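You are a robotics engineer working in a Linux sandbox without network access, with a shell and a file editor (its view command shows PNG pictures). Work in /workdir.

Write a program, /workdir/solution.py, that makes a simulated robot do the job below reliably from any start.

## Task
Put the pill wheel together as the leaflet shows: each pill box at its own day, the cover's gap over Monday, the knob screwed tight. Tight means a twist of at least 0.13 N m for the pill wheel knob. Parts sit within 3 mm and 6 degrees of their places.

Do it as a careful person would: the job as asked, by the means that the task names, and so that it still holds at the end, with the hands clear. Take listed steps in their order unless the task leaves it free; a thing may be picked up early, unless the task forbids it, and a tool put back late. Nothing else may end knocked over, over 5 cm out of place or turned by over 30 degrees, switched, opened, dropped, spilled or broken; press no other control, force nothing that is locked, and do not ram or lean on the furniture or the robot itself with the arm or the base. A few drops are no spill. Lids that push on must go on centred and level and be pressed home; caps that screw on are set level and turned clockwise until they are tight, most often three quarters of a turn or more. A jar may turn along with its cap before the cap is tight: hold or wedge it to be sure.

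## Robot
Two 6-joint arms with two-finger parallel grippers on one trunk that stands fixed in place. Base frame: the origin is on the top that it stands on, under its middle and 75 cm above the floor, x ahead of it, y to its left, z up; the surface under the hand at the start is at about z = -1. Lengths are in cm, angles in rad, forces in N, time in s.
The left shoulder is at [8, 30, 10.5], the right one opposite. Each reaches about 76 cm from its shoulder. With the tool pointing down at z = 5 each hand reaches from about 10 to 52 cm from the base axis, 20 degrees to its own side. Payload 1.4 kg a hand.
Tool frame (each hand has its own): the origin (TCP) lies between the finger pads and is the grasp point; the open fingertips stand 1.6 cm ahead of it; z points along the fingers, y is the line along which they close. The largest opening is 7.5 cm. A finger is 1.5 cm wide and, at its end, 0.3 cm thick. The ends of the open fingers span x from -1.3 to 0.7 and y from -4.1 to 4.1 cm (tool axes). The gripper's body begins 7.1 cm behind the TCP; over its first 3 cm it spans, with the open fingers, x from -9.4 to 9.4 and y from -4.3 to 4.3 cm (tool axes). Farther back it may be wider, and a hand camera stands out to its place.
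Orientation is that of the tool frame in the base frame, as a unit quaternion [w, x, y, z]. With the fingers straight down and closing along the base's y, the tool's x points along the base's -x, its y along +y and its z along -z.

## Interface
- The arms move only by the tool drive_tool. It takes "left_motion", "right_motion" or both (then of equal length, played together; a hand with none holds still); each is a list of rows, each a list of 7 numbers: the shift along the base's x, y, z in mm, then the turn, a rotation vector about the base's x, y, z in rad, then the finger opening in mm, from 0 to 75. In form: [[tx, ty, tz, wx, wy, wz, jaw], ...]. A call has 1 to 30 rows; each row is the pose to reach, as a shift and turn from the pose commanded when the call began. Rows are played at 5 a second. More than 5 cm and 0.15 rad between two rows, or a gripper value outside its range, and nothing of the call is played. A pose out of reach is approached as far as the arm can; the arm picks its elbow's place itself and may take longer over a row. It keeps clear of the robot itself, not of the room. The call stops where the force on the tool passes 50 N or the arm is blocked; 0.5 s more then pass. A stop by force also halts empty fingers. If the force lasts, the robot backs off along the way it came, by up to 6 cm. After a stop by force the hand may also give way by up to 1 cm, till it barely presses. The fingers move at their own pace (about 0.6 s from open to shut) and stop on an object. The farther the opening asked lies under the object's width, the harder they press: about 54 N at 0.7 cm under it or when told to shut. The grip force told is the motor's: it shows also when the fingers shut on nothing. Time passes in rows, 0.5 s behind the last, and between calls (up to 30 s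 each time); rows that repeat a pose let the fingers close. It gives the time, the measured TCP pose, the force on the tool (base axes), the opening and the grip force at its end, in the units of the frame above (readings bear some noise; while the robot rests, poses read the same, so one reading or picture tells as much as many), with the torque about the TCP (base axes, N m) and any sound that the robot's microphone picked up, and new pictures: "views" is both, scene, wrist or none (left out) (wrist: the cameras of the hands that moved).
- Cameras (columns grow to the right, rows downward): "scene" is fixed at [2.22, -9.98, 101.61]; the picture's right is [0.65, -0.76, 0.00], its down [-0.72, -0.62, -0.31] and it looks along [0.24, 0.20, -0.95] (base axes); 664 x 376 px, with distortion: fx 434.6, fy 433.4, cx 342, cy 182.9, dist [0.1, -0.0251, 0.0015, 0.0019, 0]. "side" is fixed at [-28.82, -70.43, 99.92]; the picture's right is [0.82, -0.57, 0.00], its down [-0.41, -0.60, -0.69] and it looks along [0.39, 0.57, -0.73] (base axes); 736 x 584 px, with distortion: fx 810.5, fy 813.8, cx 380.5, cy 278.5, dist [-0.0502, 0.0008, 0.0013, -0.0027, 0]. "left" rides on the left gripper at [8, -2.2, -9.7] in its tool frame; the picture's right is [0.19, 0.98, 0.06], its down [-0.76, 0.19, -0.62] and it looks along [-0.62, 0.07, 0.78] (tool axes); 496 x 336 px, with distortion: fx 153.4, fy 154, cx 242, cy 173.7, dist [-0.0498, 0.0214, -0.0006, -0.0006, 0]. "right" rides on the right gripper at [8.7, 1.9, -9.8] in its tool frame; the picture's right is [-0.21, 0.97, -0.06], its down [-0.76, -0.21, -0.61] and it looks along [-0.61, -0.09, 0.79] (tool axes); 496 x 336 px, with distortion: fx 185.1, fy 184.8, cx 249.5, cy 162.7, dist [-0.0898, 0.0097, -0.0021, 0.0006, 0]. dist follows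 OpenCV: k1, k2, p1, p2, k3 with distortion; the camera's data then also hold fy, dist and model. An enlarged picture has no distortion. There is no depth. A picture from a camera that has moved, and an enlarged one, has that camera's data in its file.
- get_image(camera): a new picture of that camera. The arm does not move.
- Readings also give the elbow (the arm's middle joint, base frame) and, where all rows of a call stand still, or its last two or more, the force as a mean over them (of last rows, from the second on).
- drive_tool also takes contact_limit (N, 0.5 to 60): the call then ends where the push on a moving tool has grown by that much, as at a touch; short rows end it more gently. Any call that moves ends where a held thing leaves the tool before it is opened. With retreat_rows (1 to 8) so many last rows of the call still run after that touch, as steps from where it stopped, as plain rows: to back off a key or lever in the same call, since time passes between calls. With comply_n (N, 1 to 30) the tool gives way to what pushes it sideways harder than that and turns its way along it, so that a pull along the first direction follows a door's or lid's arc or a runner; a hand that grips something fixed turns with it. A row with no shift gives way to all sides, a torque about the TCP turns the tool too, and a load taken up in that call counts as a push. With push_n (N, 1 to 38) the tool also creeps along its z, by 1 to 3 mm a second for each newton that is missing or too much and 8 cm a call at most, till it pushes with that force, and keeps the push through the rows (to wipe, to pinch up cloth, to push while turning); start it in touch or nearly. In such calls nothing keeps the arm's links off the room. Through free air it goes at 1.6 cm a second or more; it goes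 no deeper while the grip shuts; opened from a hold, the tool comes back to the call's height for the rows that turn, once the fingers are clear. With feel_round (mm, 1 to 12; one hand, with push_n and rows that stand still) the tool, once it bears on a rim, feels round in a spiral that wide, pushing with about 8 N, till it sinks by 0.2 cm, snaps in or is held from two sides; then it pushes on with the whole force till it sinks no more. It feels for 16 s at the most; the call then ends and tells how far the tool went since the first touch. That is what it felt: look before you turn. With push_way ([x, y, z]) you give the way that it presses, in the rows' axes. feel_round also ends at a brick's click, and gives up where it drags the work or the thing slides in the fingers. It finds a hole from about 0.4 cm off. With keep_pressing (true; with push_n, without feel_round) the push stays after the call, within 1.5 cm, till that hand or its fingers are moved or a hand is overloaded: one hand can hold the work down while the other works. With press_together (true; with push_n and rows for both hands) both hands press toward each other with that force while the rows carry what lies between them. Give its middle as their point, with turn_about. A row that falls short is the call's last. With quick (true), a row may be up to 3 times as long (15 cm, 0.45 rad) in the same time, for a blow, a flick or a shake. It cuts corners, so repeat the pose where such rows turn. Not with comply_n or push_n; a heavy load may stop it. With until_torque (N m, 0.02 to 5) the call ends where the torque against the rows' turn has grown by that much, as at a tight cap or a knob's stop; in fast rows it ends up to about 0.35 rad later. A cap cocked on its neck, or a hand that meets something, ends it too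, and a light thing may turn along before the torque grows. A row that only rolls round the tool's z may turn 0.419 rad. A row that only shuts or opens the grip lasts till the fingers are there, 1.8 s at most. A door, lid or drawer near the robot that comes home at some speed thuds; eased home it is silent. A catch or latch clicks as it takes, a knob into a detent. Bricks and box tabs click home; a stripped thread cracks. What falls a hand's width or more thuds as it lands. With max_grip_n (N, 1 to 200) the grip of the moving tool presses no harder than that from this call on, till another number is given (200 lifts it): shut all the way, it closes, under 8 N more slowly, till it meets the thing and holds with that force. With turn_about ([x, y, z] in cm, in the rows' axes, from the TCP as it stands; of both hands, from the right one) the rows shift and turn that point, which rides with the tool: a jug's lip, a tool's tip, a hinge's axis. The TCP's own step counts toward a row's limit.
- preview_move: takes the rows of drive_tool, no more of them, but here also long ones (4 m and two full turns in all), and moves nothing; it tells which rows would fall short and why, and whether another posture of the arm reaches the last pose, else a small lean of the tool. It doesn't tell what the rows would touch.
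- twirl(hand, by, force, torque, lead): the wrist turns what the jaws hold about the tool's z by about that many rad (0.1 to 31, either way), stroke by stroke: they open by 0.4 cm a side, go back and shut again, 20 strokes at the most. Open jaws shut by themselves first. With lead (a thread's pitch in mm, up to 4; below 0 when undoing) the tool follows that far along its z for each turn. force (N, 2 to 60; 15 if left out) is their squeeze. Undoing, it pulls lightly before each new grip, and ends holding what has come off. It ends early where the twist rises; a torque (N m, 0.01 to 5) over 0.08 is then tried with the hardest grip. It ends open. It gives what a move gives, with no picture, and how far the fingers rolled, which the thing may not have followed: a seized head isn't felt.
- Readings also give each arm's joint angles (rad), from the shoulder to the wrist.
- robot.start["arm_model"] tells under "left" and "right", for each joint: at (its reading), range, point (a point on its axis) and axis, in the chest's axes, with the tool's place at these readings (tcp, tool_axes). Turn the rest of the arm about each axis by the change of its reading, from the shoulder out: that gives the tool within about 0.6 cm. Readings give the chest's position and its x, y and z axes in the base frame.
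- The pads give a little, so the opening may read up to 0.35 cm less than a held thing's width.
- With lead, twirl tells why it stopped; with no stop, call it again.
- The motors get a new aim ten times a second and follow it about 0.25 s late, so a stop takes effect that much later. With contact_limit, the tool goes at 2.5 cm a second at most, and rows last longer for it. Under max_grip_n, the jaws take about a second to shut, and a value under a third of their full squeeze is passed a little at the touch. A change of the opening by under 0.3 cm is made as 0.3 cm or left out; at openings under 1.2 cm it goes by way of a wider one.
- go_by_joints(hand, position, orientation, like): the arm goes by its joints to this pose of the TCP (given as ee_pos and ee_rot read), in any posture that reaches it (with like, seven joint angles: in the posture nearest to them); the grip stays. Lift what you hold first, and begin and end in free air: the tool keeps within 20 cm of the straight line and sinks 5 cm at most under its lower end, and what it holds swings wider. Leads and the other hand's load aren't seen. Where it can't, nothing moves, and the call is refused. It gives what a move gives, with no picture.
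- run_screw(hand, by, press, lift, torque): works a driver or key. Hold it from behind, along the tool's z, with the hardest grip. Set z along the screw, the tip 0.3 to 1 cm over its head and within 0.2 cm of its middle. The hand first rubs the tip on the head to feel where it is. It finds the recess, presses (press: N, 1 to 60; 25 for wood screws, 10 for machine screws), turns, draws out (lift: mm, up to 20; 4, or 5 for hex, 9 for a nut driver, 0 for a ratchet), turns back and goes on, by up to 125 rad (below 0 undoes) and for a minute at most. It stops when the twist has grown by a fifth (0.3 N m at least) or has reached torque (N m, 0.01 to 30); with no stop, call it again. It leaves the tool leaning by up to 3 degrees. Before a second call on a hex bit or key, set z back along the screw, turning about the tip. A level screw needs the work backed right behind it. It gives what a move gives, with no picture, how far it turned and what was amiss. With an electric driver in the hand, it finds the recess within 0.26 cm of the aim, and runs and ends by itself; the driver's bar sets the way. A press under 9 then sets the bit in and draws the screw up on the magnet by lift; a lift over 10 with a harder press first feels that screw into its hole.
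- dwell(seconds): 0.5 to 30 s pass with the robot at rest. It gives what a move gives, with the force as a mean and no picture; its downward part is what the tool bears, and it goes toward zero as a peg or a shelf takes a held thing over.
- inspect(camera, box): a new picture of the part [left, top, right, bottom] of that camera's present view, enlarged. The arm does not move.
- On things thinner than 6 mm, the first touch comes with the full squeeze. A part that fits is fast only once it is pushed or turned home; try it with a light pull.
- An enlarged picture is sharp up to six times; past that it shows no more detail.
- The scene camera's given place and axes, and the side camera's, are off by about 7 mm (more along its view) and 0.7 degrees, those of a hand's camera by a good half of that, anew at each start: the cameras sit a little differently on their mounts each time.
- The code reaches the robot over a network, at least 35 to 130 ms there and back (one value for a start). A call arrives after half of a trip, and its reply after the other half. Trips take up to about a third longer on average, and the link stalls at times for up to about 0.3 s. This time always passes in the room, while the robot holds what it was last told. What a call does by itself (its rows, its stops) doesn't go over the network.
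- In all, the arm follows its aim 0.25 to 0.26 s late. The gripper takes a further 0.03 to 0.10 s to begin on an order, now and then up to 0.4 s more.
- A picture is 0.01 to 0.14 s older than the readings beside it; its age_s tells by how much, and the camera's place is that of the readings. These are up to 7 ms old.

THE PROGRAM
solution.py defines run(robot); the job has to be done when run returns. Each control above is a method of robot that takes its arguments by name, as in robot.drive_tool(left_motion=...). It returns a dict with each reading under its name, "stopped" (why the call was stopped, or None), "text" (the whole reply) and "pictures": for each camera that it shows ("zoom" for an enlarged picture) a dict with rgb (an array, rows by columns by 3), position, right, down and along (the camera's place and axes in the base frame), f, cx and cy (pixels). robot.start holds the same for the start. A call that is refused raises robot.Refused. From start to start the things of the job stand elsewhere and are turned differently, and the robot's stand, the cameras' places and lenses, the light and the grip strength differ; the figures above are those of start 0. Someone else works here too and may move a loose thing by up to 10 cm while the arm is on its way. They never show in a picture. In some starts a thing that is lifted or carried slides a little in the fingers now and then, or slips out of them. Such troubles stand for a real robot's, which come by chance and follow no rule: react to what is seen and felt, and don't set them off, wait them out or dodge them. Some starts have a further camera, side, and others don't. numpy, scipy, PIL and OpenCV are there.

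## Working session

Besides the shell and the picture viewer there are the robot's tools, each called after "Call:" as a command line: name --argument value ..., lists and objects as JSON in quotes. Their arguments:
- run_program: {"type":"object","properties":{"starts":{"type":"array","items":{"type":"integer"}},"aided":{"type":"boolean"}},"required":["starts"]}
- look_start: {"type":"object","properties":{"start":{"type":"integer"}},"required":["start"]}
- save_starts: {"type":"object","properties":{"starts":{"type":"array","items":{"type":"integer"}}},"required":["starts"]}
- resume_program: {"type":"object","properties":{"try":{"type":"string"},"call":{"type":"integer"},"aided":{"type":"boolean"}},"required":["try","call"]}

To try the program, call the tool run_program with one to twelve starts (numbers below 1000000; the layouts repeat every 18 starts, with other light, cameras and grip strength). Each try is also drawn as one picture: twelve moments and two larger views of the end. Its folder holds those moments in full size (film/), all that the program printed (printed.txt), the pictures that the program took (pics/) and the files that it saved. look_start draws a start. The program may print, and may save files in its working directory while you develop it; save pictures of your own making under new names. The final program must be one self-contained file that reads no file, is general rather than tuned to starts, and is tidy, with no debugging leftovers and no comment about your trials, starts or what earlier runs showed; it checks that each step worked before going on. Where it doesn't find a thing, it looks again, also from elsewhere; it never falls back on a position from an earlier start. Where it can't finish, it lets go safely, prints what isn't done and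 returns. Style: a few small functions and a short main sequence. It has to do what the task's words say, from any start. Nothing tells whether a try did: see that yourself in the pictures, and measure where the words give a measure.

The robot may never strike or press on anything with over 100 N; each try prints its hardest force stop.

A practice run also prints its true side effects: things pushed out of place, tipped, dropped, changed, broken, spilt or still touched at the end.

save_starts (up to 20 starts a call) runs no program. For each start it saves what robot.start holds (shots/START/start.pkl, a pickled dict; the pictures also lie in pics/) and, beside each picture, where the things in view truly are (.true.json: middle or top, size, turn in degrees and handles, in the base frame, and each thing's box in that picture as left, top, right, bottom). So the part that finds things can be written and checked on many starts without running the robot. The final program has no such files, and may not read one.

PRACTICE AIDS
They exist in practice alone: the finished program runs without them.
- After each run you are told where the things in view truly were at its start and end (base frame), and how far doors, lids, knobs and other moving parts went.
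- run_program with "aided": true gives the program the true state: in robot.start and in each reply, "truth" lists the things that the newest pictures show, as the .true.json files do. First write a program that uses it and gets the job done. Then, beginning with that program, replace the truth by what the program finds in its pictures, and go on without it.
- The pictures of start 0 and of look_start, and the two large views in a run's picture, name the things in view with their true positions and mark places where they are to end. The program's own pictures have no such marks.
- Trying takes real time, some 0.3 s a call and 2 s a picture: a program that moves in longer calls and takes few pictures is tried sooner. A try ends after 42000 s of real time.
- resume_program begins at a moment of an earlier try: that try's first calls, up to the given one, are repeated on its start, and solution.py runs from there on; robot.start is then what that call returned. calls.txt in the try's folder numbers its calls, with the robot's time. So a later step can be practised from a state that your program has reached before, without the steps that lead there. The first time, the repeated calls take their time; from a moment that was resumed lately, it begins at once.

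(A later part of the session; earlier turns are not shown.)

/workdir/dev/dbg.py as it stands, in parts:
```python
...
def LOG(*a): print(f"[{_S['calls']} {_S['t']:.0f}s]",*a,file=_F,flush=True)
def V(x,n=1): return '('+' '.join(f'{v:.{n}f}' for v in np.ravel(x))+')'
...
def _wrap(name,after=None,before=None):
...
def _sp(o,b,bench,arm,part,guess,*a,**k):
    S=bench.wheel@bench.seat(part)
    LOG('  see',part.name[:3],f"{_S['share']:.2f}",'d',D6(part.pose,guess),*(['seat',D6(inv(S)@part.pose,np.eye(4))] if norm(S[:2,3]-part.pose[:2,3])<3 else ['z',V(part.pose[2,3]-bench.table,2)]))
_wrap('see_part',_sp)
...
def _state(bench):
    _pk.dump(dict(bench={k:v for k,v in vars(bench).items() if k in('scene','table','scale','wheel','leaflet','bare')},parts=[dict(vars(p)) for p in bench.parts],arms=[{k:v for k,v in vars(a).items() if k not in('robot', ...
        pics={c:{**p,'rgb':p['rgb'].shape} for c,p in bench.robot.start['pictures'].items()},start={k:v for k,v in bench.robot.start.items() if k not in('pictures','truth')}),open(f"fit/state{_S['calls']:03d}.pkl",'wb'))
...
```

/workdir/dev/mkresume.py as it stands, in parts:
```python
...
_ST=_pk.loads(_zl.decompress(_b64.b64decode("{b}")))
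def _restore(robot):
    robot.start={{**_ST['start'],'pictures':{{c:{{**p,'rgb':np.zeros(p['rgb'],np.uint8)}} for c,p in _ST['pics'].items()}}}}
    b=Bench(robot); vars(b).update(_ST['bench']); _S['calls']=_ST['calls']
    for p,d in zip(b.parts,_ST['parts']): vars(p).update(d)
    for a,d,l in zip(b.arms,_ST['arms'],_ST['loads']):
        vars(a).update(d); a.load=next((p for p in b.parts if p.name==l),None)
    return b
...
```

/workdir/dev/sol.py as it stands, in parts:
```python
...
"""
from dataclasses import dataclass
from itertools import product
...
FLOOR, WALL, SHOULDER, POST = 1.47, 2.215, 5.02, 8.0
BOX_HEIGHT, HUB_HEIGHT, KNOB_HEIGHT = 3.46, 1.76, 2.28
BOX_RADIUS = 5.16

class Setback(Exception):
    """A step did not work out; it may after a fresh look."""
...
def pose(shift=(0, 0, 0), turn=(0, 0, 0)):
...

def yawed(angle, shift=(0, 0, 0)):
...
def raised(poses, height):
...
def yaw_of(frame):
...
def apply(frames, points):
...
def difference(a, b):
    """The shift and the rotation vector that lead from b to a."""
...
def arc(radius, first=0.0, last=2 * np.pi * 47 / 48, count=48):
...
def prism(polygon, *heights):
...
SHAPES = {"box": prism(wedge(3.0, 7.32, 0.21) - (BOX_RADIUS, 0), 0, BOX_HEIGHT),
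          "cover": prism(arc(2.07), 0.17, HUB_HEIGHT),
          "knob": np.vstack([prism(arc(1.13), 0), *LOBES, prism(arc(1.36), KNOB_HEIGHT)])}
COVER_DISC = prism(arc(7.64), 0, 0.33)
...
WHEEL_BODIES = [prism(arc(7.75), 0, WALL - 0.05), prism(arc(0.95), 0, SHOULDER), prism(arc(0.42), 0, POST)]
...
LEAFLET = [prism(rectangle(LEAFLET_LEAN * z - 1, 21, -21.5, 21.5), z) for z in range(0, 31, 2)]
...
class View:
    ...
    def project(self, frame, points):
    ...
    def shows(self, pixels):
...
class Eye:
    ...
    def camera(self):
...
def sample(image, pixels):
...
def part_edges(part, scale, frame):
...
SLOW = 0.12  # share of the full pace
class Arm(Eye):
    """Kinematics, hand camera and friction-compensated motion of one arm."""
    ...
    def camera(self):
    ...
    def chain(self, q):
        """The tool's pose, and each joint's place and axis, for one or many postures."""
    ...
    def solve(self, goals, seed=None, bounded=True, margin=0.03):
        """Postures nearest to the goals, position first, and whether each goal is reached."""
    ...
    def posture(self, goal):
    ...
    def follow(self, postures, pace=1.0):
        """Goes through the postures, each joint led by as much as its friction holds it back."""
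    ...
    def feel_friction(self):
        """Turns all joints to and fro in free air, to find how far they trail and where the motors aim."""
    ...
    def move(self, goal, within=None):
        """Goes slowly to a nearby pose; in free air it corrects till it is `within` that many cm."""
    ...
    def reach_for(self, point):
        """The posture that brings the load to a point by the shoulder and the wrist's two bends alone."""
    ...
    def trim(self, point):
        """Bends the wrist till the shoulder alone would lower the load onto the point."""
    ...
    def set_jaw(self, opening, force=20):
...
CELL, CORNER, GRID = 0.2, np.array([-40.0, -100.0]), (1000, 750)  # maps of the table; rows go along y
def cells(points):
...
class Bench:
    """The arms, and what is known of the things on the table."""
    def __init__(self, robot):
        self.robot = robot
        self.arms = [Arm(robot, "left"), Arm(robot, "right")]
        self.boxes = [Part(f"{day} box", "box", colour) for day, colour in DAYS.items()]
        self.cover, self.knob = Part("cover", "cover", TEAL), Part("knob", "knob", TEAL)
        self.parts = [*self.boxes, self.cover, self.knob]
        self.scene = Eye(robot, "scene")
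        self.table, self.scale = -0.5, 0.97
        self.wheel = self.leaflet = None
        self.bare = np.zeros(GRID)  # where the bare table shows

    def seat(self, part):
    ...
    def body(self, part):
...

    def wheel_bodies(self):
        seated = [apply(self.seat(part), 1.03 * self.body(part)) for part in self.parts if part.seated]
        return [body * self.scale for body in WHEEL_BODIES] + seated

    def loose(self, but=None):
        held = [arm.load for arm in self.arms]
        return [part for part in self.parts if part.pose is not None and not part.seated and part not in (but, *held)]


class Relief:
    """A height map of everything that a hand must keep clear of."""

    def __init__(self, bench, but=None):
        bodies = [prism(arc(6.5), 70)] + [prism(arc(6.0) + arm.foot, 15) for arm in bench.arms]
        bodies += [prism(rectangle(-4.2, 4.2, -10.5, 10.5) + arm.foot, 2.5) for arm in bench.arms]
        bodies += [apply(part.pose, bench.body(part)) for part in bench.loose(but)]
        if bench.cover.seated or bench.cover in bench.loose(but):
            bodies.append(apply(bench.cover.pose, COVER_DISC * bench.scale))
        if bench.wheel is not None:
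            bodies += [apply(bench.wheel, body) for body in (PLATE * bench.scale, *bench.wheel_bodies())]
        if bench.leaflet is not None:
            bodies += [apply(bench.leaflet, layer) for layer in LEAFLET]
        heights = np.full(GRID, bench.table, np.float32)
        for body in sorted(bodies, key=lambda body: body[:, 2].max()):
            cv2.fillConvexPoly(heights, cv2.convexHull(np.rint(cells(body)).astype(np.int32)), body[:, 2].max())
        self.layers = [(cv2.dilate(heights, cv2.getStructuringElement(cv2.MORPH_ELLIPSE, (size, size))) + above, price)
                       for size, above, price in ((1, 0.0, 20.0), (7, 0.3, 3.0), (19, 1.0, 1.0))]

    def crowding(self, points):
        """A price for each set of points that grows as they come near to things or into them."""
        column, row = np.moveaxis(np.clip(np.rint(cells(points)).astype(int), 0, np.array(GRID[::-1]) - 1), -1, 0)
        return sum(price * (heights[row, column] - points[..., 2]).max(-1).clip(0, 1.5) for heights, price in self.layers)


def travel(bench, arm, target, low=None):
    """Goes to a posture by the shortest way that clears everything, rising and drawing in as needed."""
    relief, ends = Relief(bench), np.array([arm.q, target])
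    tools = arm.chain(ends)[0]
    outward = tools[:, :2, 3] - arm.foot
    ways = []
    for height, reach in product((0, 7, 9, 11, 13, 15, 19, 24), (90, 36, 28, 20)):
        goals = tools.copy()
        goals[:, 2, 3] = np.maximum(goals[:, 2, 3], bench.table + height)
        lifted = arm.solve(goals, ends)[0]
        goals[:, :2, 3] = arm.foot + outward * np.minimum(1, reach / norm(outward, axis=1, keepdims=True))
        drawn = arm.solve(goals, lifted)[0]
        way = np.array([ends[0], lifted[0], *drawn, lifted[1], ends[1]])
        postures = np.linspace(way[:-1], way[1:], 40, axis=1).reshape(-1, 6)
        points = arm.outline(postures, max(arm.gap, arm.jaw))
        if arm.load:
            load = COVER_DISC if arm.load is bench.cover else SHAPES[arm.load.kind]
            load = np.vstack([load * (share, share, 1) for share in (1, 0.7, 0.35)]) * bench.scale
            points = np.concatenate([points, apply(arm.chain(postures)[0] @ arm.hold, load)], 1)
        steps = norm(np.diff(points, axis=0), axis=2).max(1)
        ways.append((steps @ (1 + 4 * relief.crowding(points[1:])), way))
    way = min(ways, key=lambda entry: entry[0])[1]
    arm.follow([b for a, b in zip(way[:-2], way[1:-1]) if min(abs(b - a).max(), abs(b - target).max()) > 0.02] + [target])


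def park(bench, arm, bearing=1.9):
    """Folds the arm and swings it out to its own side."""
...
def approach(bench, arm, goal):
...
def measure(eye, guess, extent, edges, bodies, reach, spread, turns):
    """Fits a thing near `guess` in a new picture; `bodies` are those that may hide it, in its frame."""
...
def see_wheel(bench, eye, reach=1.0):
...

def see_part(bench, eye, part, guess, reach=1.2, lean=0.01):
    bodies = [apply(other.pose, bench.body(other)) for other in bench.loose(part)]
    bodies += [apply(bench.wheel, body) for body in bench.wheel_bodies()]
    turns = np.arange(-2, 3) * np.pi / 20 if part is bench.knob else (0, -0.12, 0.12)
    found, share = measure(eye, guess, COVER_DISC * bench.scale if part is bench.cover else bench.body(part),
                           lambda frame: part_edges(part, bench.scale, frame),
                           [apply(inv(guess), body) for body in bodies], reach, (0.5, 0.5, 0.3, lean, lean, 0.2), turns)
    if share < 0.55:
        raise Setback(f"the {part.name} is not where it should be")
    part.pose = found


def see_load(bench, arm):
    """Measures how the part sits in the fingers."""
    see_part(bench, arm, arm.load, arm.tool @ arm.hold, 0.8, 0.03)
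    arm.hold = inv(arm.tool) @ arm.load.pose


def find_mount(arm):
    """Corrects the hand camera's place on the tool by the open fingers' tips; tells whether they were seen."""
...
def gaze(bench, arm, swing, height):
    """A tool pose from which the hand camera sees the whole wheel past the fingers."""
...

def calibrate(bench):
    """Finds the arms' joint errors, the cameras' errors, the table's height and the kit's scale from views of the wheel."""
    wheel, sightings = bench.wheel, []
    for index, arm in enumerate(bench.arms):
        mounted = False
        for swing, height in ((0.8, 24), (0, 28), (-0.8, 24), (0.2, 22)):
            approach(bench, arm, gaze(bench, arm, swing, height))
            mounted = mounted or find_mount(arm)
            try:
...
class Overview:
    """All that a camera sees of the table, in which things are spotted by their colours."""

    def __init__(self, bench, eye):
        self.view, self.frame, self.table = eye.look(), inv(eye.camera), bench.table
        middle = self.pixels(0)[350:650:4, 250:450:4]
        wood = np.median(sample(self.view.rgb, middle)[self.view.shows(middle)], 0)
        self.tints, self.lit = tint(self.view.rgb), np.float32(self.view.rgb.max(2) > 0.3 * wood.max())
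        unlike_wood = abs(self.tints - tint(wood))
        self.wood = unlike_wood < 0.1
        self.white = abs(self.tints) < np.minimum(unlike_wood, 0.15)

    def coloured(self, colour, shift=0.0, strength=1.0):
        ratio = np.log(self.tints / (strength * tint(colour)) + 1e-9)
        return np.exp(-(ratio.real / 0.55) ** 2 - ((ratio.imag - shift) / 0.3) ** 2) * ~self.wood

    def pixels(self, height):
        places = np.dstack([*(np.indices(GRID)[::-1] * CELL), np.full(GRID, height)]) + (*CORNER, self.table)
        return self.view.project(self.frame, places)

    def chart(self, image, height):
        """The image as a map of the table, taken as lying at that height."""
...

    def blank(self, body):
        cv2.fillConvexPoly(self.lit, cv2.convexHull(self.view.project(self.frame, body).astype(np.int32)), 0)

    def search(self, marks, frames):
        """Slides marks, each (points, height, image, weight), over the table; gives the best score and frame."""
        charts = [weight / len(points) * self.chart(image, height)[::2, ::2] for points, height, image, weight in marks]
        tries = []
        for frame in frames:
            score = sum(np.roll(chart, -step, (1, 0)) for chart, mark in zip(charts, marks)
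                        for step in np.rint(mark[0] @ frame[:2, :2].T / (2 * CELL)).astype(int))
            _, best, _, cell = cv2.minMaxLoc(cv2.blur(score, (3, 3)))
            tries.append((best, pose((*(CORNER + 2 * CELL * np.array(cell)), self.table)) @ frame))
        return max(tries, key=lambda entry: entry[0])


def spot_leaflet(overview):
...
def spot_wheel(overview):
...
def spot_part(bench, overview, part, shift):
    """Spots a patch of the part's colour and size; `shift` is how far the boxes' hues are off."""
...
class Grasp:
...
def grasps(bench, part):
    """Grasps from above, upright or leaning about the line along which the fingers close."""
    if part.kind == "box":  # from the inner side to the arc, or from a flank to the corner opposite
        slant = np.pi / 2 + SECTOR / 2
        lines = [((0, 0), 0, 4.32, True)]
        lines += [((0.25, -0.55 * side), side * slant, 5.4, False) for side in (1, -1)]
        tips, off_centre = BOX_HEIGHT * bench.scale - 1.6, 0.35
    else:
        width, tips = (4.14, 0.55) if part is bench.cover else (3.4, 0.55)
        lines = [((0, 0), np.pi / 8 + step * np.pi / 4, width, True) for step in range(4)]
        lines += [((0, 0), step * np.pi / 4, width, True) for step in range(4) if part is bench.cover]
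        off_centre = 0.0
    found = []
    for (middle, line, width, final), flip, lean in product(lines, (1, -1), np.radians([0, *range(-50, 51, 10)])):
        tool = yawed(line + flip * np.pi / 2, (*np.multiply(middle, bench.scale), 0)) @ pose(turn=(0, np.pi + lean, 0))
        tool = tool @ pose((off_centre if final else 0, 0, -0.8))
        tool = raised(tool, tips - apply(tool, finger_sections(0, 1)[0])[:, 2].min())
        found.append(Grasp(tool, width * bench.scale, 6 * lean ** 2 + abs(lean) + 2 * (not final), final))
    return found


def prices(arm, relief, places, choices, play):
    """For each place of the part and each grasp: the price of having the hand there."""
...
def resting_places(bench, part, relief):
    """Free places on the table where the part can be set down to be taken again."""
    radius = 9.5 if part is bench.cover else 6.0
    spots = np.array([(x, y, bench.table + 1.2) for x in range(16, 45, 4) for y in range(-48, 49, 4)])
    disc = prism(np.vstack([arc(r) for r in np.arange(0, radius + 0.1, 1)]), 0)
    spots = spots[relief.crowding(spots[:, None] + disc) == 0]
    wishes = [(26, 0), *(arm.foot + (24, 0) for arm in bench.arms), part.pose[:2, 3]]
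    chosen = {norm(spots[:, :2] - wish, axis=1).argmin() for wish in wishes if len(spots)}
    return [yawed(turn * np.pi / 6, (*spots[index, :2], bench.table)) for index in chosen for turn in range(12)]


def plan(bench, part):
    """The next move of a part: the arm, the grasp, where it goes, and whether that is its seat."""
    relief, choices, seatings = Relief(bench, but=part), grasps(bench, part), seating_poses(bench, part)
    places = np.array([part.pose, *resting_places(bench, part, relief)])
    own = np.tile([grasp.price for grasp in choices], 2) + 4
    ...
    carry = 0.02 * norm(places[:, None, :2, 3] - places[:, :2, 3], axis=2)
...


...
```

```bash
cd /workdir && python3 - <<'E'
def sub(f,a,b):
    s=open(f).read(); assert s.count(a)>=1,(f,a); open(f,'w').write(s.replace(a,b))
f='src/p4_bench.py'
sub(f,'        self.bare = np.zeros(GRID)  # where the bare table shows\n','        self.calibrated = self.tight = False\n')
sub(f,'self.wheel = self.leaflet = None','self.wheel = self.leaflet = self.overview = None')
sub(f,'''    def wheel_bodies(self):
        seated = [apply(self.seat(part), 1.03 * self.body(part)) for part in self.parts if part.seated]
        return [body * self.scale for body in WHEEL_BODIES] + seated
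''','''    def offset(self, part):
        """How far a part was last seen from its seat, as a shift and a rotation vector."""
        return difference(inv(self.wheel @ self.seat(part)) @ part.pose, np.eye(4))

    def wheel_bodies(self, but=None):
        seated = [part for part in self.parts if part.seated and part is not but]
        return [body * self.scale for body in WHEEL_BODIES] + [apply(self.seat(p), 1.03 * self.body(p)) for p in seated]
''')
sub(f,'''        if bench.cover.seated or bench.cover in bench.loose(but):
            bodies.append(apply(bench.cover.pose, COVER_DISC * bench.scale))
''','''        if bench.cover.seated:
            bodies.append(apply(bench.wheel @ bench.seat(bench.cover), COVER_DISC * bench.scale))
        elif bench.cover in bench.loose(but):
            bodies.append(apply(bench.cover.pose, COVER_DISC * bench.scale))
''')
sub(f,'*bench.wheel_bodies())]','*bench.wheel_bodies(but))]')
sub(f,'def see_part(bench, eye, part, guess, reach=1.2, lean=0.01):','def see_part(bench, eye, part, guess, reach=1.2, lean=0.01, swing=0.12):\n    """Measures a part that lies within `reach` of the guess, and is tipped and turned by about `lean` and `swing`."""')
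sub(f,'''for body in bench.wheel_bodies()]
    turns = np.arange(-2, 3) * np.pi / 20 if part is bench.knob else (0, -0.12, 0.12)
''','''for body in bench.wheel_bodies(part)]
    swing, step = {"box": (swing, 0.12), "cover": (swing, 0.06), "knob": (0.32, 0.16)}[part.kind]
    turns = np.arange(-swing, swing + 0.01, step)
''')
sub(f,'arm.tool @ arm.hold, 0.8, 0.03)','arm.tool @ arm.hold, 0.8, 0.03)')
s=open(f).read()
a=s.index('def calibrate')
s=s[:a]+'''def sight_wheel(bench):
    """Views of the wheel, each as the index of the camera, the joint readings and the pose in the camera's frame."""
    wheel, sightings = bench.wheel, []
    for index, arm in enumerate(bench.arms):
        mounted = False
        for swing, height in ((0.8, 24), (0, 28), (-0.8, 24), (0.2, 22)):
            approach(bench, arm, gaze(bench, arm, swing, height))
            mounted = mounted or find_mount(arm)
            with suppress(Setback):
                see_wheel(bench, arm, 4.5)
                sightings.append((index, arm.reading, inv(arm.camera) @ bench.wheel))
        if sum(sighting[0] == index for sighting in sightings) < 3:
            raise Setback(f"the {arm.name} hand's camera does not find the wheel")
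        bench.wheel = wheel
        park(bench, arm)
    with suppress(Setback):
        see_wheel(bench, bench.scene)
        sightings.append((2, None, inv(bench.scene.camera) @ bench.wheel))
    return sightings


def calibrate(bench):
    """Finds the errors of joints and cameras, the table's height and the kit's scale from views of the wheel."""
    sightings, tips = sight_wheel(bench), pose((0, 0, 1))
    spread = [0.03] * 12 + ([0.06] * 3 + [0.005] * 3) * 2 + [0.45, 0.45, 0.8] + [0.007] * 3 + [3, 3, 0.5, 0.1, 0.05]
    noise = [[0.07] * 3 + [0.004] * 3] * 2 + [[0.05, 0.05, 0.3, 1, 1, 0.004]]

    def unpack(x):
        mounts = [tips @ pose(m[:3], m[3:]) @ inv(tips) @ arm.mount for m, arm in zip(x[12:24].reshape(2, 6), bench.arms)]
        mounts.append(bench.scene.mount @ pose(x[24:27], x[27:30]))
        wheel = yawed(yaw_of(bench.wheel) + x[33], x[30:33] + (*bench.wheel[:2, 3], bench.table))
        return x[:12].reshape(2, 6), mounts, wheel, 1 + x[34]

    def misses(x):
        biases, mounts, wheel, growth = unpack(x)
        rows = [x / spread]
        for index, reading, seen in sightings:
            stand = np.eye(4) if reading is None else bench.arms[index].chain(reading + biases[index])[0]
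            miss = difference(inv(stand @ mounts[index]) @ wheel, seen) - np.r_[(growth - 1) * seen[:3, 3], 0, 0, 0]
            rows.append(miss / noise[index])
        return np.concatenate(rows)

    result = least_squares(misses, np.zeros(35), loss="soft_l1", f_scale=2)
    if abs(result.fun).max() > 6:
        raise Setback("the views of the wheel disagree")
    biases, mounts, bench.wheel, growth = unpack(result.x)
    bench.table, bench.scale, bench.scene.mount = bench.wheel[2, 3], bench.scale * growth, mounts[2]
    for arm, bias, mount in zip(bench.arms, biases, mounts):
        arm.bias, arm.mount = bias, mount
    bench.calibrated = True
'''
open(f,'w').write(s)
sub('src/p1_shapes.py','from dataclasses','from contextlib import suppress\nfrom dataclasses')

f='src/p5_survey.py'
s=open(f).read()
a=s.index('    def pixels');b=s.index('    def blank')
s=s[:a]+'''    def read(self, image, places, height):
        """What the image shows at these places, that high over the table."""
        pixels = self.view.project(self.frame, np.insert(places, 2, self.table + height, -1))
        return sample(np.float32(image * self.lit), pixels) * self.view.shows(pixels)

'''+s[b:]
s=s.replace('''        middle = self.pixels(0)[350:650:4, 250:450:4]
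        wood = np.median(sample(self.view.rgb, middle)[self.view.shows(middle)], 0)
''','''        middle = self.view.project(self.frame, [(x, y, self.table) for x in range(10, 50) for y in range(-45, 46)])
        wood = np.median(sample(self.view.rgb, middle[None, self.view.shows(middle)])[0], 0)
''')
s=s.replace('''colours."""

    def __init__''','''colours."""

    STEP = 0.4
    PLACES = np.dstack(np.meshgrid(np.arange(-10, 75, STEP), np.arange(-90, 90, STEP)))

    def __init__''')
s=s.replace('self.chart(image, height)[::2, ::2]','self.read(image, self.PLACES, height)').replace('(2 * CELL)).astype','self.STEP).astype')
s=s.replace('''            _, best, _, cell = cv2.minMaxLoc(cv2.blur(score, (3, 3)))
            tries.append((best, pose((*(CORNER + 2 * CELL * np.array(cell)), self.table)) @ frame))''','''            _, best, _, cell = cv2.minMaxLoc(cv2.blur(score, (3, 3)))
            tries.append((best, pose((*self.PLACES[cell[::-1]], self.table)) @ frame))''')
s+='''

def lowered(eye, frame, height):
    """The level frame at that height which lies on the same line of sight, and how much farther away it is."""
    lens = eye.camera[:3, 3]
    stretch = (height - lens[2]) / (frame[2, 3] - lens[2])
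    return yawed(yaw_of(frame), lens + stretch * (frame[:3, 3] - lens)), stretch


def find_wheel(bench, eye, overview):
    score, frame = spot_wheel(overview)
    if score < 0.35:
        raise Setback("the wheel is not in sight")
    bench.scale = bench.scale if bench.calibrated else norm(frame[:, 0])
    bench.wheel = yawed(yaw_of(frame), frame[:3, 3])
    see_wheel(bench, eye)
    bench.wheel, stretch = lowered(eye, bench.wheel, bench.table)
    bench.scale *= 1 if bench.calibrated else stretch


def find_parts(bench, eye, overview):
    """Finds those of the missing parts that are in view, on the table or on the wheel."""
    shift = max(np.linspace(-0.2, 0.2, 5), key=lambda s: sum(spot_part(bench, overview, box, s)[0] for box in bench.boxes))
    for part in bench.missing():
        score, spot = spot_part(bench, overview, part, shift)
        if score < 0.5:
            continue
        height = 0.8 * bench.body(part)[:, 2].max()
        support = np.median(Relief(bench).heights(spot[:2, 3] + arc(1.3)))
        guess = raised(lowered(eye, raised(spot, height), support + height)[0], -height)
        with suppress(Setback):
            see_part(bench, eye, part, guess, 0.8, bench.lean(guess), np.pi)
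            overview.blank(apply(part.pose, 1.1 * bench.body(part)))


def viewpoints(bench):
    """The scene camera with the arms out of its way; then, as the arms swing round, the hand cameras too."""
    for bearing in (1.9, 2.5, 1.0, 0.2, -0.6):
        for arm in bench.arms:
            park(bench, arm, bearing)
        yield from [bench.scene, *bench.arms] if bearing < 1.5 else [bench.scene]


def survey(bench):
    """Finds the leaflet, the wheel and the loose parts anew."""
    wheel_found = False
    for index, eye in enumerate(viewpoints(bench)):
        overview = Overview(bench, eye)
        if index == 0:
            score, frame = spot_leaflet(overview)
            bench.overview, bench.leaflet = overview, frame if score > 0.55 else None
            for part in bench.loose():
                part.pose = None
        if bench.leaflet is not None:
            overview.blank(apply(bench.leaflet, np.vstack(LEAFLET)))
        with suppress(Setback):
            if not wheel_found:
                find_wheel(bench, eye, overview)
            wheel_found = True
            find_parts(bench, eye, overview)
        if wheel_found and not bench.missing():
            return
    if not wheel_found:
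        raise Setback("the wheel is nowhere in sight")
'''
open(f,'w').write(s)
f='src/p4_bench.py'
sub(f,'''and part not in (but, *held)]
''','''and part not in (but, *held)]

    def missing(self):
        return [part for part in self.parts if part.pose is None]

    def lean(self, frame):
        """How far a part that rests there may be tipped."""
        return 0.01 if frame[2, 3] < self.table + 0.8 else 0.15
''')
sub(f,'''    def crowding(self, points):
        """A price for each set of points that grows as they come near to things or into them."""
        column, row = np.moveaxis(np.clip(np.rint(cells(points)).astype(int), 0, np.array(GRID[::-1]) - 1), -1, 0)
        return sum(price * (heights[row, column] - points[..., 2]).max(-1).clip(0, 1.5) for heights, price in self.layers)
''','''    def heights(self, points, layer=0):
        column, row = np.moveaxis(np.clip(np.rint(cells(points)).astype(int), 0, np.array(GRID[::-1]) - 1), -1, 0)
        return self.layers[layer, row, column]

    def crowding(self, points):
        """A price for each set of points that grows as they come near to things or into them."""
        return (20, 3, 1) @ (self.heights(points, slice(None)) - points[..., 2]).max(-1).clip(0, 1.5)
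''')
sub(f,'''        self.layers = [(cv2.dilate(heights, cv2.getStructuringElement(cv2.MORPH_ELLIPSE, (size, size))) + above, price)
                       for size, above, price in ((1, 0.0, 20.0), (7, 0.3, 3.0), (19, 1.0, 1.0))]
''','''        self.layers = np.array([cv2.dilate(heights, cv2.getStructuringElement(cv2.MORPH_ELLIPSE, (size, size))) + above
                                for size, above in ((1, 0.0), (7, 0.3), (19, 1.0))])
''')
f='src/p6_plan.py'
sub(f,'''        width, tips = (4.14, 0.55) if part is bench.cover else (3.4, 0.55)
        lines = [((0, 0), np.pi / 8 + step * np.pi / 4, width, True) for step in range(4)]
        lines += [((0, 0), step * np.pi / 4, width, True) for step in range(4) if part is bench.cover]
        off_centre = 0.0
''','''        width, count = (4.14, 8) if part is bench.cover else (3.35, 4)
        lines = [((0, 0), step * np.pi / count, width, True) for step in range(count)]
        tips, off_centre = 0.55, 0.0
''')
sub(f,'np.radians([0, *range(-50, 51, 10)])','np.radians(range(-50, 51, 10))')
sub(f,'''    spots = np.array([(x, y, bench.table + 1.2) for x in range(16, 45, 4) for y in range(-48, 49, 4)])
    disc = prism(np.vstack([arc(r) for r in np.arange(0, radius + 0.1, 1)]), 0)
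    spots = spots[relief.crowding(spots[:, None] + disc) == 0]
    wishes = [(26, 0), *(arm.foot + (24, 0) for arm in bench.arms), part.pose[:2, 3]]
    chosen = {norm(spots[:, :2] - wish, axis=1).argmin() for wish in wishes if len(spots)}
    return [yawed(turn * np.pi / 6, (*spots[index, :2], bench.table)) for index in chosen for turn in range(12)]
''','''    ground = cv2.convexHull(np.float32(bench.ground))
    spots = np.array([spot for spot in product(range(14, 49, 2), range(-56, 57, 2))
                      if cv2.pointPolygonTest(ground, spot, True) > -2], float)
    discs = spots[:, None] + np.vstack([arc(r) for r in np.arange(0, radius + 0.1, 1)])
    free = relief.crowding(np.insert(discs, 2, bench.table + 1.2, -1)) == 0
    spots = spots[free & (bench.overview.read(bench.overview.white, discs, 0).mean(1) < 0.02)]
    wishes = [(26, 0), *(arm.foot + (24, 0) for arm in bench.arms), part.pose[:2, 3]]
    chosen = {norm(spots - wish, axis=1).argmin() for wish in wishes if len(spots)}
    return [yawed(turn * np.pi / 6, (*spots[index], bench.table)) for index in chosen for turn in range(12)]
''')
sub(f,'''    relief, choices, seatings =''','''    if part.pose is None:
        raise Setback(f"the {part.name} is nowhere in sight")
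    relief, choices, seatings =''')
sub('src/p4_bench.py','        self.calibrated = self.tight = False\n','        self.ground = [arm.foot for arm in self.arms]  # places known to lie on the table\n        self.calibrated = self.tight = False\n')
f='src/p5_survey.py'
sub(f,'''            overview.blank(apply(part.pose, 1.1 * bench.body(part)))
''','''            overview.blank(apply(part.pose, 1.15 * bench.extent(part)))
            bench.ground.append(part.pose[:2, 3])
''')
sub(f,'''    bench.scale *= 1 if bench.calibrated else stretch
''','''    bench.scale *= 1 if bench.calibrated else stretch
    bench.ground += list(bench.wheel[:2, 3] + arc(8.0))
''')
f='src/p4_bench.py'
sub(f,'''    def offset(self''','''    def extent(self, part):
        return COVER_DISC * self.scale if part is self.cover else self.body(part)

    def offset(self''')
sub(f,'''measure(eye, guess, COVER_DISC * bench.scale if part is bench.cover else bench.body(part),
                           lambda frame: part_edges(part, bench.scale, frame),''','''measure(eye, guess, bench.extent(part), lambda frame: part_edges(part, bench.scale, frame),''')
sub(f,'''            load = COVER_DISC if arm.load is bench.cover else SHAPES[arm.load.kind]
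            load = np.vstack([load * (share, share, 1) for share in (1, 0.7, 0.35)]) * bench.scale
''','''            load = np.vstack([bench.extent(arm.load) * (share, share, 1) for share in (1, 0.7, 0.35)])
''')
E
cat > src/p7_task.py <<'E'


# ---------------------------------------------------------------- handling the parts

def hover(bench, arm, part, grasp):
    """Looks at the part from close over it; tells whether it lies as the plan took it to."""
    planned = part.pose
    arm.jaw = min(7.5, grasp.width + 1.4)
    approach(bench, arm, raised(planned @ grasp.pose, 4.0))
    see_part(bench, arm, part, planned, 1.6, bench.lean(planned), 0.24)
    return norm(difference(part.pose, planned) / (2, 2, 2, 0.2, 0.2, 0.2)) < 1


def pick(bench, arm, part, grasp):
    arm.move(raised(part.pose @ grasp.pose, 2.2), within=0.3)
    see_part(bench, arm, part, part.pose, 0.8, bench.lean(part.pose))
    arm.move(part.pose @ grasp.pose, within=0.15)
    grip(arm, part, grasp)
    arm.load, arm.hold = part, inv(arm.tool) @ part.pose
    arm.move(raised(arm.tool, 1.5))
    see_load(bench, arm)


def grip(arm, part, grasp):
    arm.set_jaw(0)
    if abs(arm.gap + 0.1 - grasp.width) > 0.5:
        raise Setback(f"the fingers missed the {part.name}")


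def release(arm, play, lift=3.0):
    arm.set_jaw(arm.gap + play)
    arm.load = None
    arm.move(raised(arm.tool, lift))


def set_down(bench, arm, place):
    part = arm.load
    approach(bench, arm, raised(place, 1.5) @ inv(arm.hold))
    arm.move(raised(place, -0.1) @ inv(arm.hold))
    release(arm, 1.2)
    see_part(bench, arm, part, place)


def insert(bench, arm, seat, mouth, clear):
    """Lowers the held part from `clear` over its seat till it is past the seat's mouth, trying round about."""
    approach(bench, arm, bench.wheel @ raised(seat, clear) @ inv(arm.hold))
    see_load(bench, arm)
    see_wheel(bench, arm, 2.0)
    for attempt in range(10):
        arm.move(bench.wheel @ raised(seat, mouth + 0.5) @ inv(arm.hold), within=0.25)
        see_load(bench, arm)
        aside = arc(0.05 * np.sqrt(max(0, attempt - 1)), 2.4 * attempt, count=1)
        way = apply(seat, prism(aside, mouth, mouth - 0.5, mouth - 0.85))
        for _ in range(2):
            see_wheel(bench, arm)
            arm.trim(apply(bench.wheel, way)[0])
        over = arm.q
        entered, inside = (arm.reach_for(point) for point in apply(bench.wheel, way[1:]))
        arm.follow([over + (entered - over) * (0, 1, 0, 0, 0, 0), inside], SLOW / 2)
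        see_load(bench, arm)
        see_wheel(bench, arm)
        if bench.offset(arm.load)[2] < mouth - 0.3:
            return
        arm.follow([over], SLOW)
    raise Setback(f"the {arm.load.name} does not go into its seat")


def put_in(bench, arm, goal):
    """Puts the held part into its seat; the knob is only set on the stud."""
    part, seat = arm.load, bench.seat(arm.load)
    if part is bench.knob:
        seat = raised(seat, 0.7) @ yawed(yaw_of(inv(bench.wheel) @ goal))
    mouth = (WALL if part.kind == "box" else POST) * bench.scale - seat[2, 3]
    insert(bench, arm, seat, mouth, 2.1 if part is bench.knob else 4.5)
    if part is bench.cover:
        arm.move(bench.wheel @ raised(seat, 1.0) @ inv(arm.hold))
        see_load(bench, arm)
        see_wheel(bench, arm)
        arm.move(bench.wheel @ raised(seat, -0.1) @ inv(arm.hold))
    release(arm, 0.6 if part.kind == "box" else 1.2)
    see_wheel(bench, arm)
    see_part(bench, arm, part, bench.wheel @ seat, lean=0.1)


def in_place(bench, part):
    limits = {"box": (0.25, 0.25, 0.25, 0.08, 0.08, 0.08), "cover": (0.25, 0.25, 0.25, 0.05, 0.05, 0.045),
              "knob": (0.3, 0.3, 1.0, 0.15, 0.15, np.inf)}
    return (abs(bench.offset(part)) < limits[part.kind]).all()


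def install(bench, part):
    """Brings a part to its seat, by way of resting places where no single grasp will do."""
    for _ in range(10):
        arm, grasp, goal, final = plan(bench, part)
        if hover(bench, arm, part, grasp) and not in_place(bench, part):
            pick(bench, arm, part, grasp)
            (put_in if final else set_down)(bench, arm, goal)
        part.seated = in_place(bench, part)
        if part.seated:
            return
    raise Setback(f"the {part.name} does not stay in its seat")


def stroke(bench, arm, grips, usual):
    """Turns the knob step by step, pressing the wheel down; gives the twists felt, and notes when it is tight."""
    down = bench.offset(bench.knob)[2] < 0.3
    press, twists = 1.2 if down else 0.4, []
    for step in range(1, len(grips)):
        arm.follow(arm.solve(raised(grips[step - 1:step + 1], -press), arm.q)[0])
        twists.append(arm.reply[arm.name + "_torque"][2])
        growth = down * (twists[-1] - usual[step - 1])
        press, bench.tight = 2.2 if growth > 0.1 else press, growth > TIGHT
        if bench.tight:
            break
    arm.follow([arm.posture(grips[step])])
    return twists


def tighten(bench):
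    """Screws the knob down in quarter turns, taking it anew for each, till the twist has grown enough."""
    knob, history = bench.knob, [np.full(5, 0.1)]
    knob.pose = bench.wheel @ raised(bench.seat(knob), 0.4)
    arm, grasp, goal, _ = plan(bench, knob)

    def grips():
        axis = raised(bench.wheel @ bench.seat(knob), bench.offset(knob)[2] + 0.1)
        return np.array([axis @ yawed(yaw_of(inv(axis) @ goal) - turn) @ grasp.pose for turn in np.linspace(0, np.pi / 2, 6)])

    arm.jaw = grasp.width + 1.2
    approach(bench, arm, goal @ grasp.pose)
    for _ in range(45):
        see_wheel(bench, arm, 1.5)
        see_part(bench, arm, knob, grips()[0] @ inv(grasp.pose), 0.8)
        arm.move(grips()[0], within=0.2)
        grip(arm, knob, grasp)
        history.append(stroke(bench, arm, grips(), np.median(history, 0)))
        if bench.tight:
            return release(arm, 1.4)
        arm.set_jaw(grasp.width + 1.2)
        arm.follow(arm.solve(grips()[::-1], arm.q)[0])
    raise Setback("the knob does not get tight")


# ---------------------------------------------------------------- the job

def take_stock(bench):
    """Frees the hands and finds everything anew: at the start, and after a setback."""
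    for arm in bench.arms:
        if arm.jaw == 0 and (arm.load is None or arm.gap < 1):
            release(arm, 1.0)
    for arm in bench.arms:
        if not arm.aim_known:
            park(bench, arm, 0)
            arm.feel_friction()
    survey(bench)
    for arm in bench.arms:
        if arm.load:
            set_down(bench, arm, spare_place(bench, arm))


def assemble(bench):
    if not bench.calibrated:
        calibrate(bench)
        survey(bench)
    for part in bench.parts:
        if not part.seated:
            install(bench, part)
    if not bench.tight:
        tighten(bench)


def run(robot):
    bench = Bench(robot)
    for _ in range(20):
        try:
            take_stock(bench)
            assemble(bench)
            for arm in bench.arms:
                park(bench, arm)
            print("The pill wheel is put together.")
            return
        except (Setback, robot.Refused) as setback:
            print(f"Looking again: {setback}.")
    with suppress(Setback, robot.Refused):
        take_stock(bench)
    undone = [f"seating the {part.name}" for part in bench.parts if not part.seated]
    print("Not done:", ", ".join(undone + ["tightening the knob"] * (not bench.tight)))
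E
cat >> src/p6_plan.py <<'E'


def spare_place(bench, arm):
    """The handiest place to set down what the arm holds."""
    relief = Relief(bench)
    places = np.array(resting_places(bench, arm.load, relief))
    price = prices(arm, relief, places, [Grasp(inv(arm.hold), arm.gap, 0, False)], 1.4)[:, 0] if len(places) else [np.inf]
    if min(price) == np.inf:
        raise Setback(f"there is no place to set the {arm.load.name} down")
    return places[np.argmin(price)]
E
sed -i 's/^BOX_RADIUS = 5.16/BOX_RADIUS = 5.16\nTIGHT = 0.22  # N m of twist beyond that of the free thread; 0.13 are asked for/' src/p1_shapes.py
python3 - <<'E'
f='/workdir/dev/dbg.py';s=open(f).read()
s=s.replace("if k in('scene','table','scale','wheel','leaflet','bare')}","if k in('table','scale','wheel','leaflet','ground','calibrated','tight')},scene=bench.scene.mount")
s=s.replace("not in('robot','load','reply')","not in('robot','load','reply','lens')")
s=s.replace("LOG('  see',part.name[:3],","LOG('  see',arm.name[0],part.name[:3],")
s+='''
_wrap('survey',lambda o,b,bench:LOG('SURVEY wheel',V(bench.wheel[:2,3]),V((np.degrees(yaw_of(bench.wheel))+270)%360-180),'dia',V(bench.scale*19.6,2),*[p.name[:2]+('?' if p.pose is None else V([*p.pose[:2,3],np.degrees(yaw_of(p.pose))])) for p in bench.parts if not p.seated]))
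_wrap('stroke',lambda o,b,bench,arm,g,u:(LOG('STROKE h',V(bench.offset(bench.knob)[2]*10),'gap',arm.gap,V(o,2),'usual',V(u,2),bench.tight)))
_wrap('install',lambda o,b,bench,part:LOG('SEATED',part.name,V(bench.offset(part)*(10,10,10,57.3,57.3,57.3))))
_ls=least_squares
def least_squares(*a,**k):
    r=_ls(*a,**k); LOG('calib resid max',V(abs(r.fun).max()),'at',abs(r.fun).argmax(),'of',len(r.fun),'rms',V(r.fun[35:].std(),2)); return r
_ff=Arm.feel_friction
def _ff2(s):
    a=s.lag; _ff(s); LOG('friction',s.name,V(s.lag*1000,0))
Arm.feel_friction=_ff2
'''
open(f,'w').write(s)
f='/workdir/dev/mkresume.py';s=open(f).read()
s=s.replace("_S['calls']=_ST['calls']","_S['calls']=_ST['calls']; b.scene.mount=_ST['scene']; b.overview=Overview(b,b.scene); b.overview.white&=False")
open(f,'w').write(s)
E
cat > dev/e1.py <<'E'
def _run(robot):
    b=Bench(robot)
    for _ in range(3):
        try: take_stock(b); calibrate(b); survey(b); break
        except Setback: pass
    _state(b)
E
./build.sh dbg.py e1.py; python3 -m pyflakes dev/sol.py 2>&1 | head
```

```text
python3.13: No module named pyflakes
```

Call:
run_program --starts '[0,17,24,26,15,11]' --aided true

```text
start 0: the program ran to its end; ended at 22 s after 10 calls; force stops 0; side effects: none; picture: runs/023_start0/film.png
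truly, at the start (base frame, cm): pill wheel base middle [32.7, 3.6, 3.3], turned -101.0 degrees; monday pill box middle [40.6, -26.4, 0.8], turned -79.0 degrees; tuesday pill box middle [27.9, 34.9, 0.8], turned 93.0 degrees; wednesday pill box middle [37.7, 24.2, 0.8], turned 167.0 degrees; thursday pill box middle [22.4, 27.0, 0.8], turned 61.0 degrees; friday pill box middle [20.3, 37.4, 0.8], turned -176.0 degrees; saturday pill box middle [29.1, -11.7, 0.8], turned 0.0 degrees; sunday pill box middle [38.6, -12.8, 0.8], turned -42.0 degrees; pill wheel cover middle [24.2, -27.3, -0.1], turned -92.0 degrees; pill wheel knob middle [39.1, 30.3, 0.2], turned -140.0 degrees; medicine box middle [66.5, -31.3, 0.3], turned -44.0 degrees; pill wheel leaflet middle [59.9, 5.7, 13.0], turned -100.0 degrees; coaster middle [66.0, 55.0, -0.7], turned -84.0 degrees; medicine box middle [71.1, -49.6, 0.2], turned -59.0 degrees
truly, at the end (base frame, cm): pill wheel base middle [32.7, 3.6, 3.3], turned -101.0 degrees; monday pill box middle [40.6, -26.4, 0.8], turned -79.0 degrees; tuesday pill box middle [27.9, 34.9, 0.8], turned 93.0 degrees; wednesday pill box middle [37.7, 24.2, 0.8], turned 167.0 degrees; thursday pill box middle [22.4, 27.0, 0.8], turned 61.0 degrees; friday pill box middle [20.3, 37.4, 0.8], turned -176.0 degrees; saturday pill box middle [29.1, -11.7, 0.8], turned 0.0 degrees; sunday pill box middle [38.6, -12.8, 0.8], turned -42.0 degrees; pill wheel cover middle [24.2, -27.3, -0.1], turned -92.0 degrees; pill wheel knob middle [39.1, 30.3, 0.2], turned -140.0 degrees
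oad else [])),lambda bench,*a,**k:bench.wheel)
                                                                                                                                                                                               ^^^^^^^^
AttributeError: 'Eye' object has no attribute 'load'

start 17: the program ran to its end; ended at 22 s after 10 calls; force stops 0; side effects: none; picture: runs/023_start17/film.png
truly, at the start (base frame, cm): pill wheel base middle [35.4, -19.0, 3.5], turned -110.0 degrees; monday pill box middle [36.6, -43.5, 1.1], turned -98.0 degrees; tuesday pill box middle [36.1, 2.8, 1.1], turned -160.0 degrees; wednesday pill box middle [39.5, 15.1, 1.1], turned 57.0 degrees; thursday pill box middle [19.3, -36.6, 1.1], turned 10.0 degrees; friday pill box middle [32.5, -33.3, 1.1], turned 119.0 degrees; saturday pill box middle [24.3, 14.9, 1.1], turned 50.0 degrees; sunday pill box middle [23.0, 25.0, 1.1], turned -55.0 degrees; pill wheel cover middle [18.4, -52.0, 0.3], turned 64.0 degrees; pill wheel knob middle [19.4, -0.7, 0.5], turned -179.0 degrees; pill wheel leaflet middle [59.4, -23.6, 13.3], turned -97.0 degrees; coaster middle [64.4, 25.0, -0.4], turned -76.0 degrees; medicine box middle [54.8, -58.0, 0.7], turned -74.0 degrees
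truly, at the end (base frame, cm): pill wheel base middle [35.4, -19.0, 3.5], turned -110.0 degrees; monday pill box middle [36.6, -43.5, 1.1], turned -98.0 degrees; tuesday pill box middle [36.1, 2.8, 1.1], turned -160.0 degrees; wednesday pill box middle [39.5, 15.1, 1.1], turned 57.0 degrees; thursday pill box middle [19.3, -36.6, 1.1], turned 10.0 degrees; friday pill box middle [32.5, -33.3, 1.1], turned 119.0 degrees; saturday pill box middle [24.3, 14.9, 1.1], turned 50.0 degrees; sunday pill box middle [23.0, 25.0, 1.1], turned -55.0 degrees; pill wheel cover middle [18.4, -52.0, 0.3], turned 64.0 degrees; pill wheel knob middle [19.4, -0.7, 0.5], turned -179.0 degrees
oad else [])),lambda bench,*a,**k:bench.wheel)
                                                                                                                                                                                               ^^^^^^^^
AttributeError: 'Eye' object has no attribute 'load'

start 24: the program ran to its end; ended at 21 s after 10 calls; force stops 0; side effects: none; picture: runs/023_start24/film.png
truly, at the start (base frame, cm): pill wheel base middle [34.4, 25.5, 3.8], turned 9.0 degrees; monday pill box middle [44.8, 42.8, 1.5], turned 32.0 degrees; tuesday pill box middle [25.8, 52.0, 1.5], turned -171.0 degrees; wednesday pill box middle [34.6, -8.7, 1.5], turned 91.0 degrees; thursday pill box middle [36.0, 68.7, 1.5], turned -69.0 degrees; friday pill box middle [48.0, 16.1, 1.5], turned 130.0 degrees; saturday pill box middle [34.5, 2.1, 1.5], turned -20.0 degrees; sunday pill box middle [25.8, 41.4, 1.5], turned -154.0 degrees; pill wheel cover middle [16.0, 0.4, 0.7], turned -2.0 degrees; pill wheel knob middle [52.6, 54.1, 0.9], turned -94.0 degrees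; medicine box middle [67.6, -24.1, 1.1], turned -127.0 degrees; pill wheel leaflet middle [66.7, 13.3, 13.5], turned -91.0 degrees; medicine box middle [67.2, -37.7, 1.2], turned -109.0 degrees
truly, at the end (base frame, cm): pill wheel base middle [34.4, 25.5, 3.8], turned 9.0 degrees; monday pill box middle [44.8, 42.8, 1.5], turned 32.0 degrees; tuesday pill box middle [25.8, 52.0, 1.5], turned -171.0 degrees; wednesday pill box middle [34.6, -8.7, 1.5], turned 91.0 degrees; thursday pill box middle [36.0, 68.7, 1.5], turned -69.0 degrees; friday pill box middle [48.0, 16.1, 1.5], turned 130.0 degrees; saturday pill box middle [34.5, 2.1, 1.5], turned -20.0 degrees; sunday pill box middle [25.8, 41.4, 1.5], turned -154.0 degrees; pill wheel cover middle [16.0, 0.4, 0.7], turned -2.0 degrees; pill wheel knob middle [52.6, 54.1, 0.9], turned -94.0 degrees
oad else [])),lambda bench,*a,**k:bench.wheel)
                                                                                                                                                                                               ^^^^^^^^
AttributeError: 'Eye' object has no attribute 'load'

start 26: the program ran to its end; ended at 22 s after 10 calls; force stops 0; side effects: none; picture: runs/023_start26/film.png
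truly, at the start (base frame, cm): pill wheel base middle [30.9, -11.6, 3.6], turned -170.0 degrees; monday pill box middle [9.0, 9.9, 1.4], turned 9.0 degrees; tuesday pill box middle [38.8, 28.6, 1.4], turned -141.0 degrees; wednesday pill box middle [16.5, -26.2, 1.4], turned 166.0 degrees; thursday pill box middle [24.0, -28.5, 1.4], turned 138.0 degrees; friday pill box middle [41.1, -36.3, 1.4], turned 117.0 degrees; saturday pill box middle [29.1, 3.4, 1.4], turned -179.0 degrees; sunday pill box middle [25.2, 14.0, 1.4], turned -145.0 degrees; pill wheel cover middle [13.7, -46.8, 0.6], turned 43.0 degrees; pill wheel knob middle [17.6, 6.2, 0.8], turned 130.0 degrees; pill wheel leaflet middle [55.8, -13.5, 12.7], turned -95.0 degrees; coaster middle [59.6, 41.3, 0.0], turned -35.0 degrees; medicine box middle [62.0, -51.3, 1.1], turned -55.0 degrees; medicine box middle [60.1, -67.5, 1.0], turned -62.0 degrees
truly, at the end (base frame, cm): pill wheel base middle [30.9, -11.6, 3.6], turned -170.0 degrees; monday pill box middle [9.0, 9.9, 1.4], turned 9.0 degrees; tuesday pill box middle [38.8, 28.6, 1.4], turned -141.0 degrees; wednesday pill box middle [16.5, -26.2, 1.4], turned 166.0 degrees; thursday pill box middle [24.0, -28.5, 1.4], turned 138.0 degrees; friday pill box middle [41.1, -36.3, 1.4], turned 117.0 degrees; saturday pill box middle [29.1, 3.4, 1.4], turned -179.0 degrees; sunday pill box middle [25.2, 14.0, 1.4], turned -145.0 degrees; pill wheel cover middle [13.7, -46.8, 0.6], turned 43.0 degrees; pill wheel knob middle [17.6, 6.2, 0.8], turned 130.0 degrees
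oad else [])),lambda bench,*a,**k:bench.wheel)
                                                                                                                                                                                               ^^^^^^^^
AttributeError: 'Eye' object has no attribute 'load'

start 15: the program ran to its end; ended at 21 s after 10 calls; force stops 0; side effects: none; picture: runs/023_start15/film.png
truly, at the start (base frame, cm): pill wheel base middle [32.5, -19.7, 3.2], turned -140.0 degrees; monday pill box middle [10.0, -8.3, 0.8], turned -55.0 degrees; tuesday pill box middle [69.6, -32.0, 0.8], turned -40.0 degrees; wednesday pill box middle [16.4, 4.9, 0.8], turned -176.0 degrees; thursday pill box middle [26.3, 9.1, 0.8], turned -146.0 degrees; friday pill box middle [38.6, 3.2, 0.8], turned 5.0 degrees; saturday pill box middle [27.3, -0.8, 0.8], turned 40.0 degrees; sunday pill box middle [52.5, -18.4, 0.8], turned 66.0 degrees; pill wheel cover middle [52.7, -53.8, 0.0], turned 81.0 degrees; pill wheel knob middle [46.8, -34.0, 0.2], turned 119.0 degrees; coaster middle [25.4, 43.3, -0.6], turned 21.0 degrees; pill wheel leaflet middle [64.2, 2.5, 13.3], turned -46.0 degrees
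truly, at the end (base frame, cm): pill wheel base middle [32.1, -12.3, 3.2], turned -141.0 degrees; monday pill box middle [10.0, -8.3, 0.8], turned -55.0 degrees; tuesday pill box middle [69.6, -32.0, 0.8], turned -40.0 degrees; wednesday pill box middle [16.4, 4.9, 0.8], turned -176.0 degrees; thursday pill box middle [26.3, 9.1, 0.8], turned -146.0 degrees; friday pill box middle [38.6, 3.2, 0.8], turned 5.0 degrees; saturday pill box middle [27.3, -0.8, 0.8], turned 40.0 degrees; sunday pill box middle [52.5, -18.4, 0.8], turned 66.0 degrees; pill wheel cover middle [52.7, -53.8, 0.0], turned 81.0 degrees; pill wheel knob middle [46.8, -34.0, 0.2], turned 119.0 degrees; coaster middle [25.4, 43.3, -0.6], turned 21.0 degrees
oad else [])),lambda bench,*a,**k:bench.wheel)
                                                                                                                                                                                               ^^^^^^^^
AttributeError: 'Eye' object has no attribute 'load'

start 11: the program ran to its end; ended at 21 s after 10 calls; force stops 0; side effects: none; picture: runs/023_start11/film.png
truly, at the start (base frame, cm): pill wheel base middle [39.5, -14.0, 3.8], turned -21.0 degrees; monday pill box middle [31.6, 7.3, 1.6], turned -7.0 degrees; tuesday pill box middle [19.4, -15.5, 1.6], turned 13.0 degrees; wednesday pill box middle [63.5, -31.3, 1.6], turned -178.0 degrees; thursday pill box middle [13.6, 0.1, 1.6], turned 94.0 degrees; friday pill box middle [5.7, 12.6, 1.6], turned -56.0 degrees; saturday pill box middle [30.4, -2.6, 1.6], turned -146.0 degrees; sunday pill box middle [27.6, -36.2, 1.6], turned 92.0 degrees; pill wheel cover middle [41.0, -55.7, 0.8], turned 88.0 degrees;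 pill wheel knob middle [47.9, -37.6, 1.0], turned 153.0 degrees; coaster middle [34.7, 31.0, 0.2], turned -64.0 degrees; pill wheel leaflet middle [62.5, -1.8, 14.0], turned -50.0 degrees
truly, at the end (base frame, cm): pill wheel base middle [39.5, -14.0, 3.8], turned -21.0 degrees; monday pill box middle [31.6, 7.3, 1.6], turned -7.0 degrees; tuesday pill box middle [19.4, -15.5, 1.6], turned 13.0 degrees; wednesday pill box middle [63.5, -31.3, 1.6], turned -178.0 degrees; thursday pill box middle [13.6, 0.1, 1.6], turned 94.0 degrees; friday pill box middle [5.7, 12.6, 1.6], turned -56.0 degrees; saturday pill box middle [30.4, -2.6, 1.6], turned -146.0 degrees; sunday pill box middle [27.6, -36.2, 1.6], turned 92.0 degrees; pill wheel cover middle [41.0, -55.7, 0.8], turned 88.0 degrees; pill wheel knob middle [47.9, -37.6, 1.0], turned 153.0 degrees; coaster middle [34.7, 31.0, 0.2], turned -64.0 degrees
oad else [])),lambda bench,*a,**k:bench.wheel)
                                                                                                                                                                                               ^^^^^^^^
AttributeError: 'Eye' object has no attribute 'load'
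```

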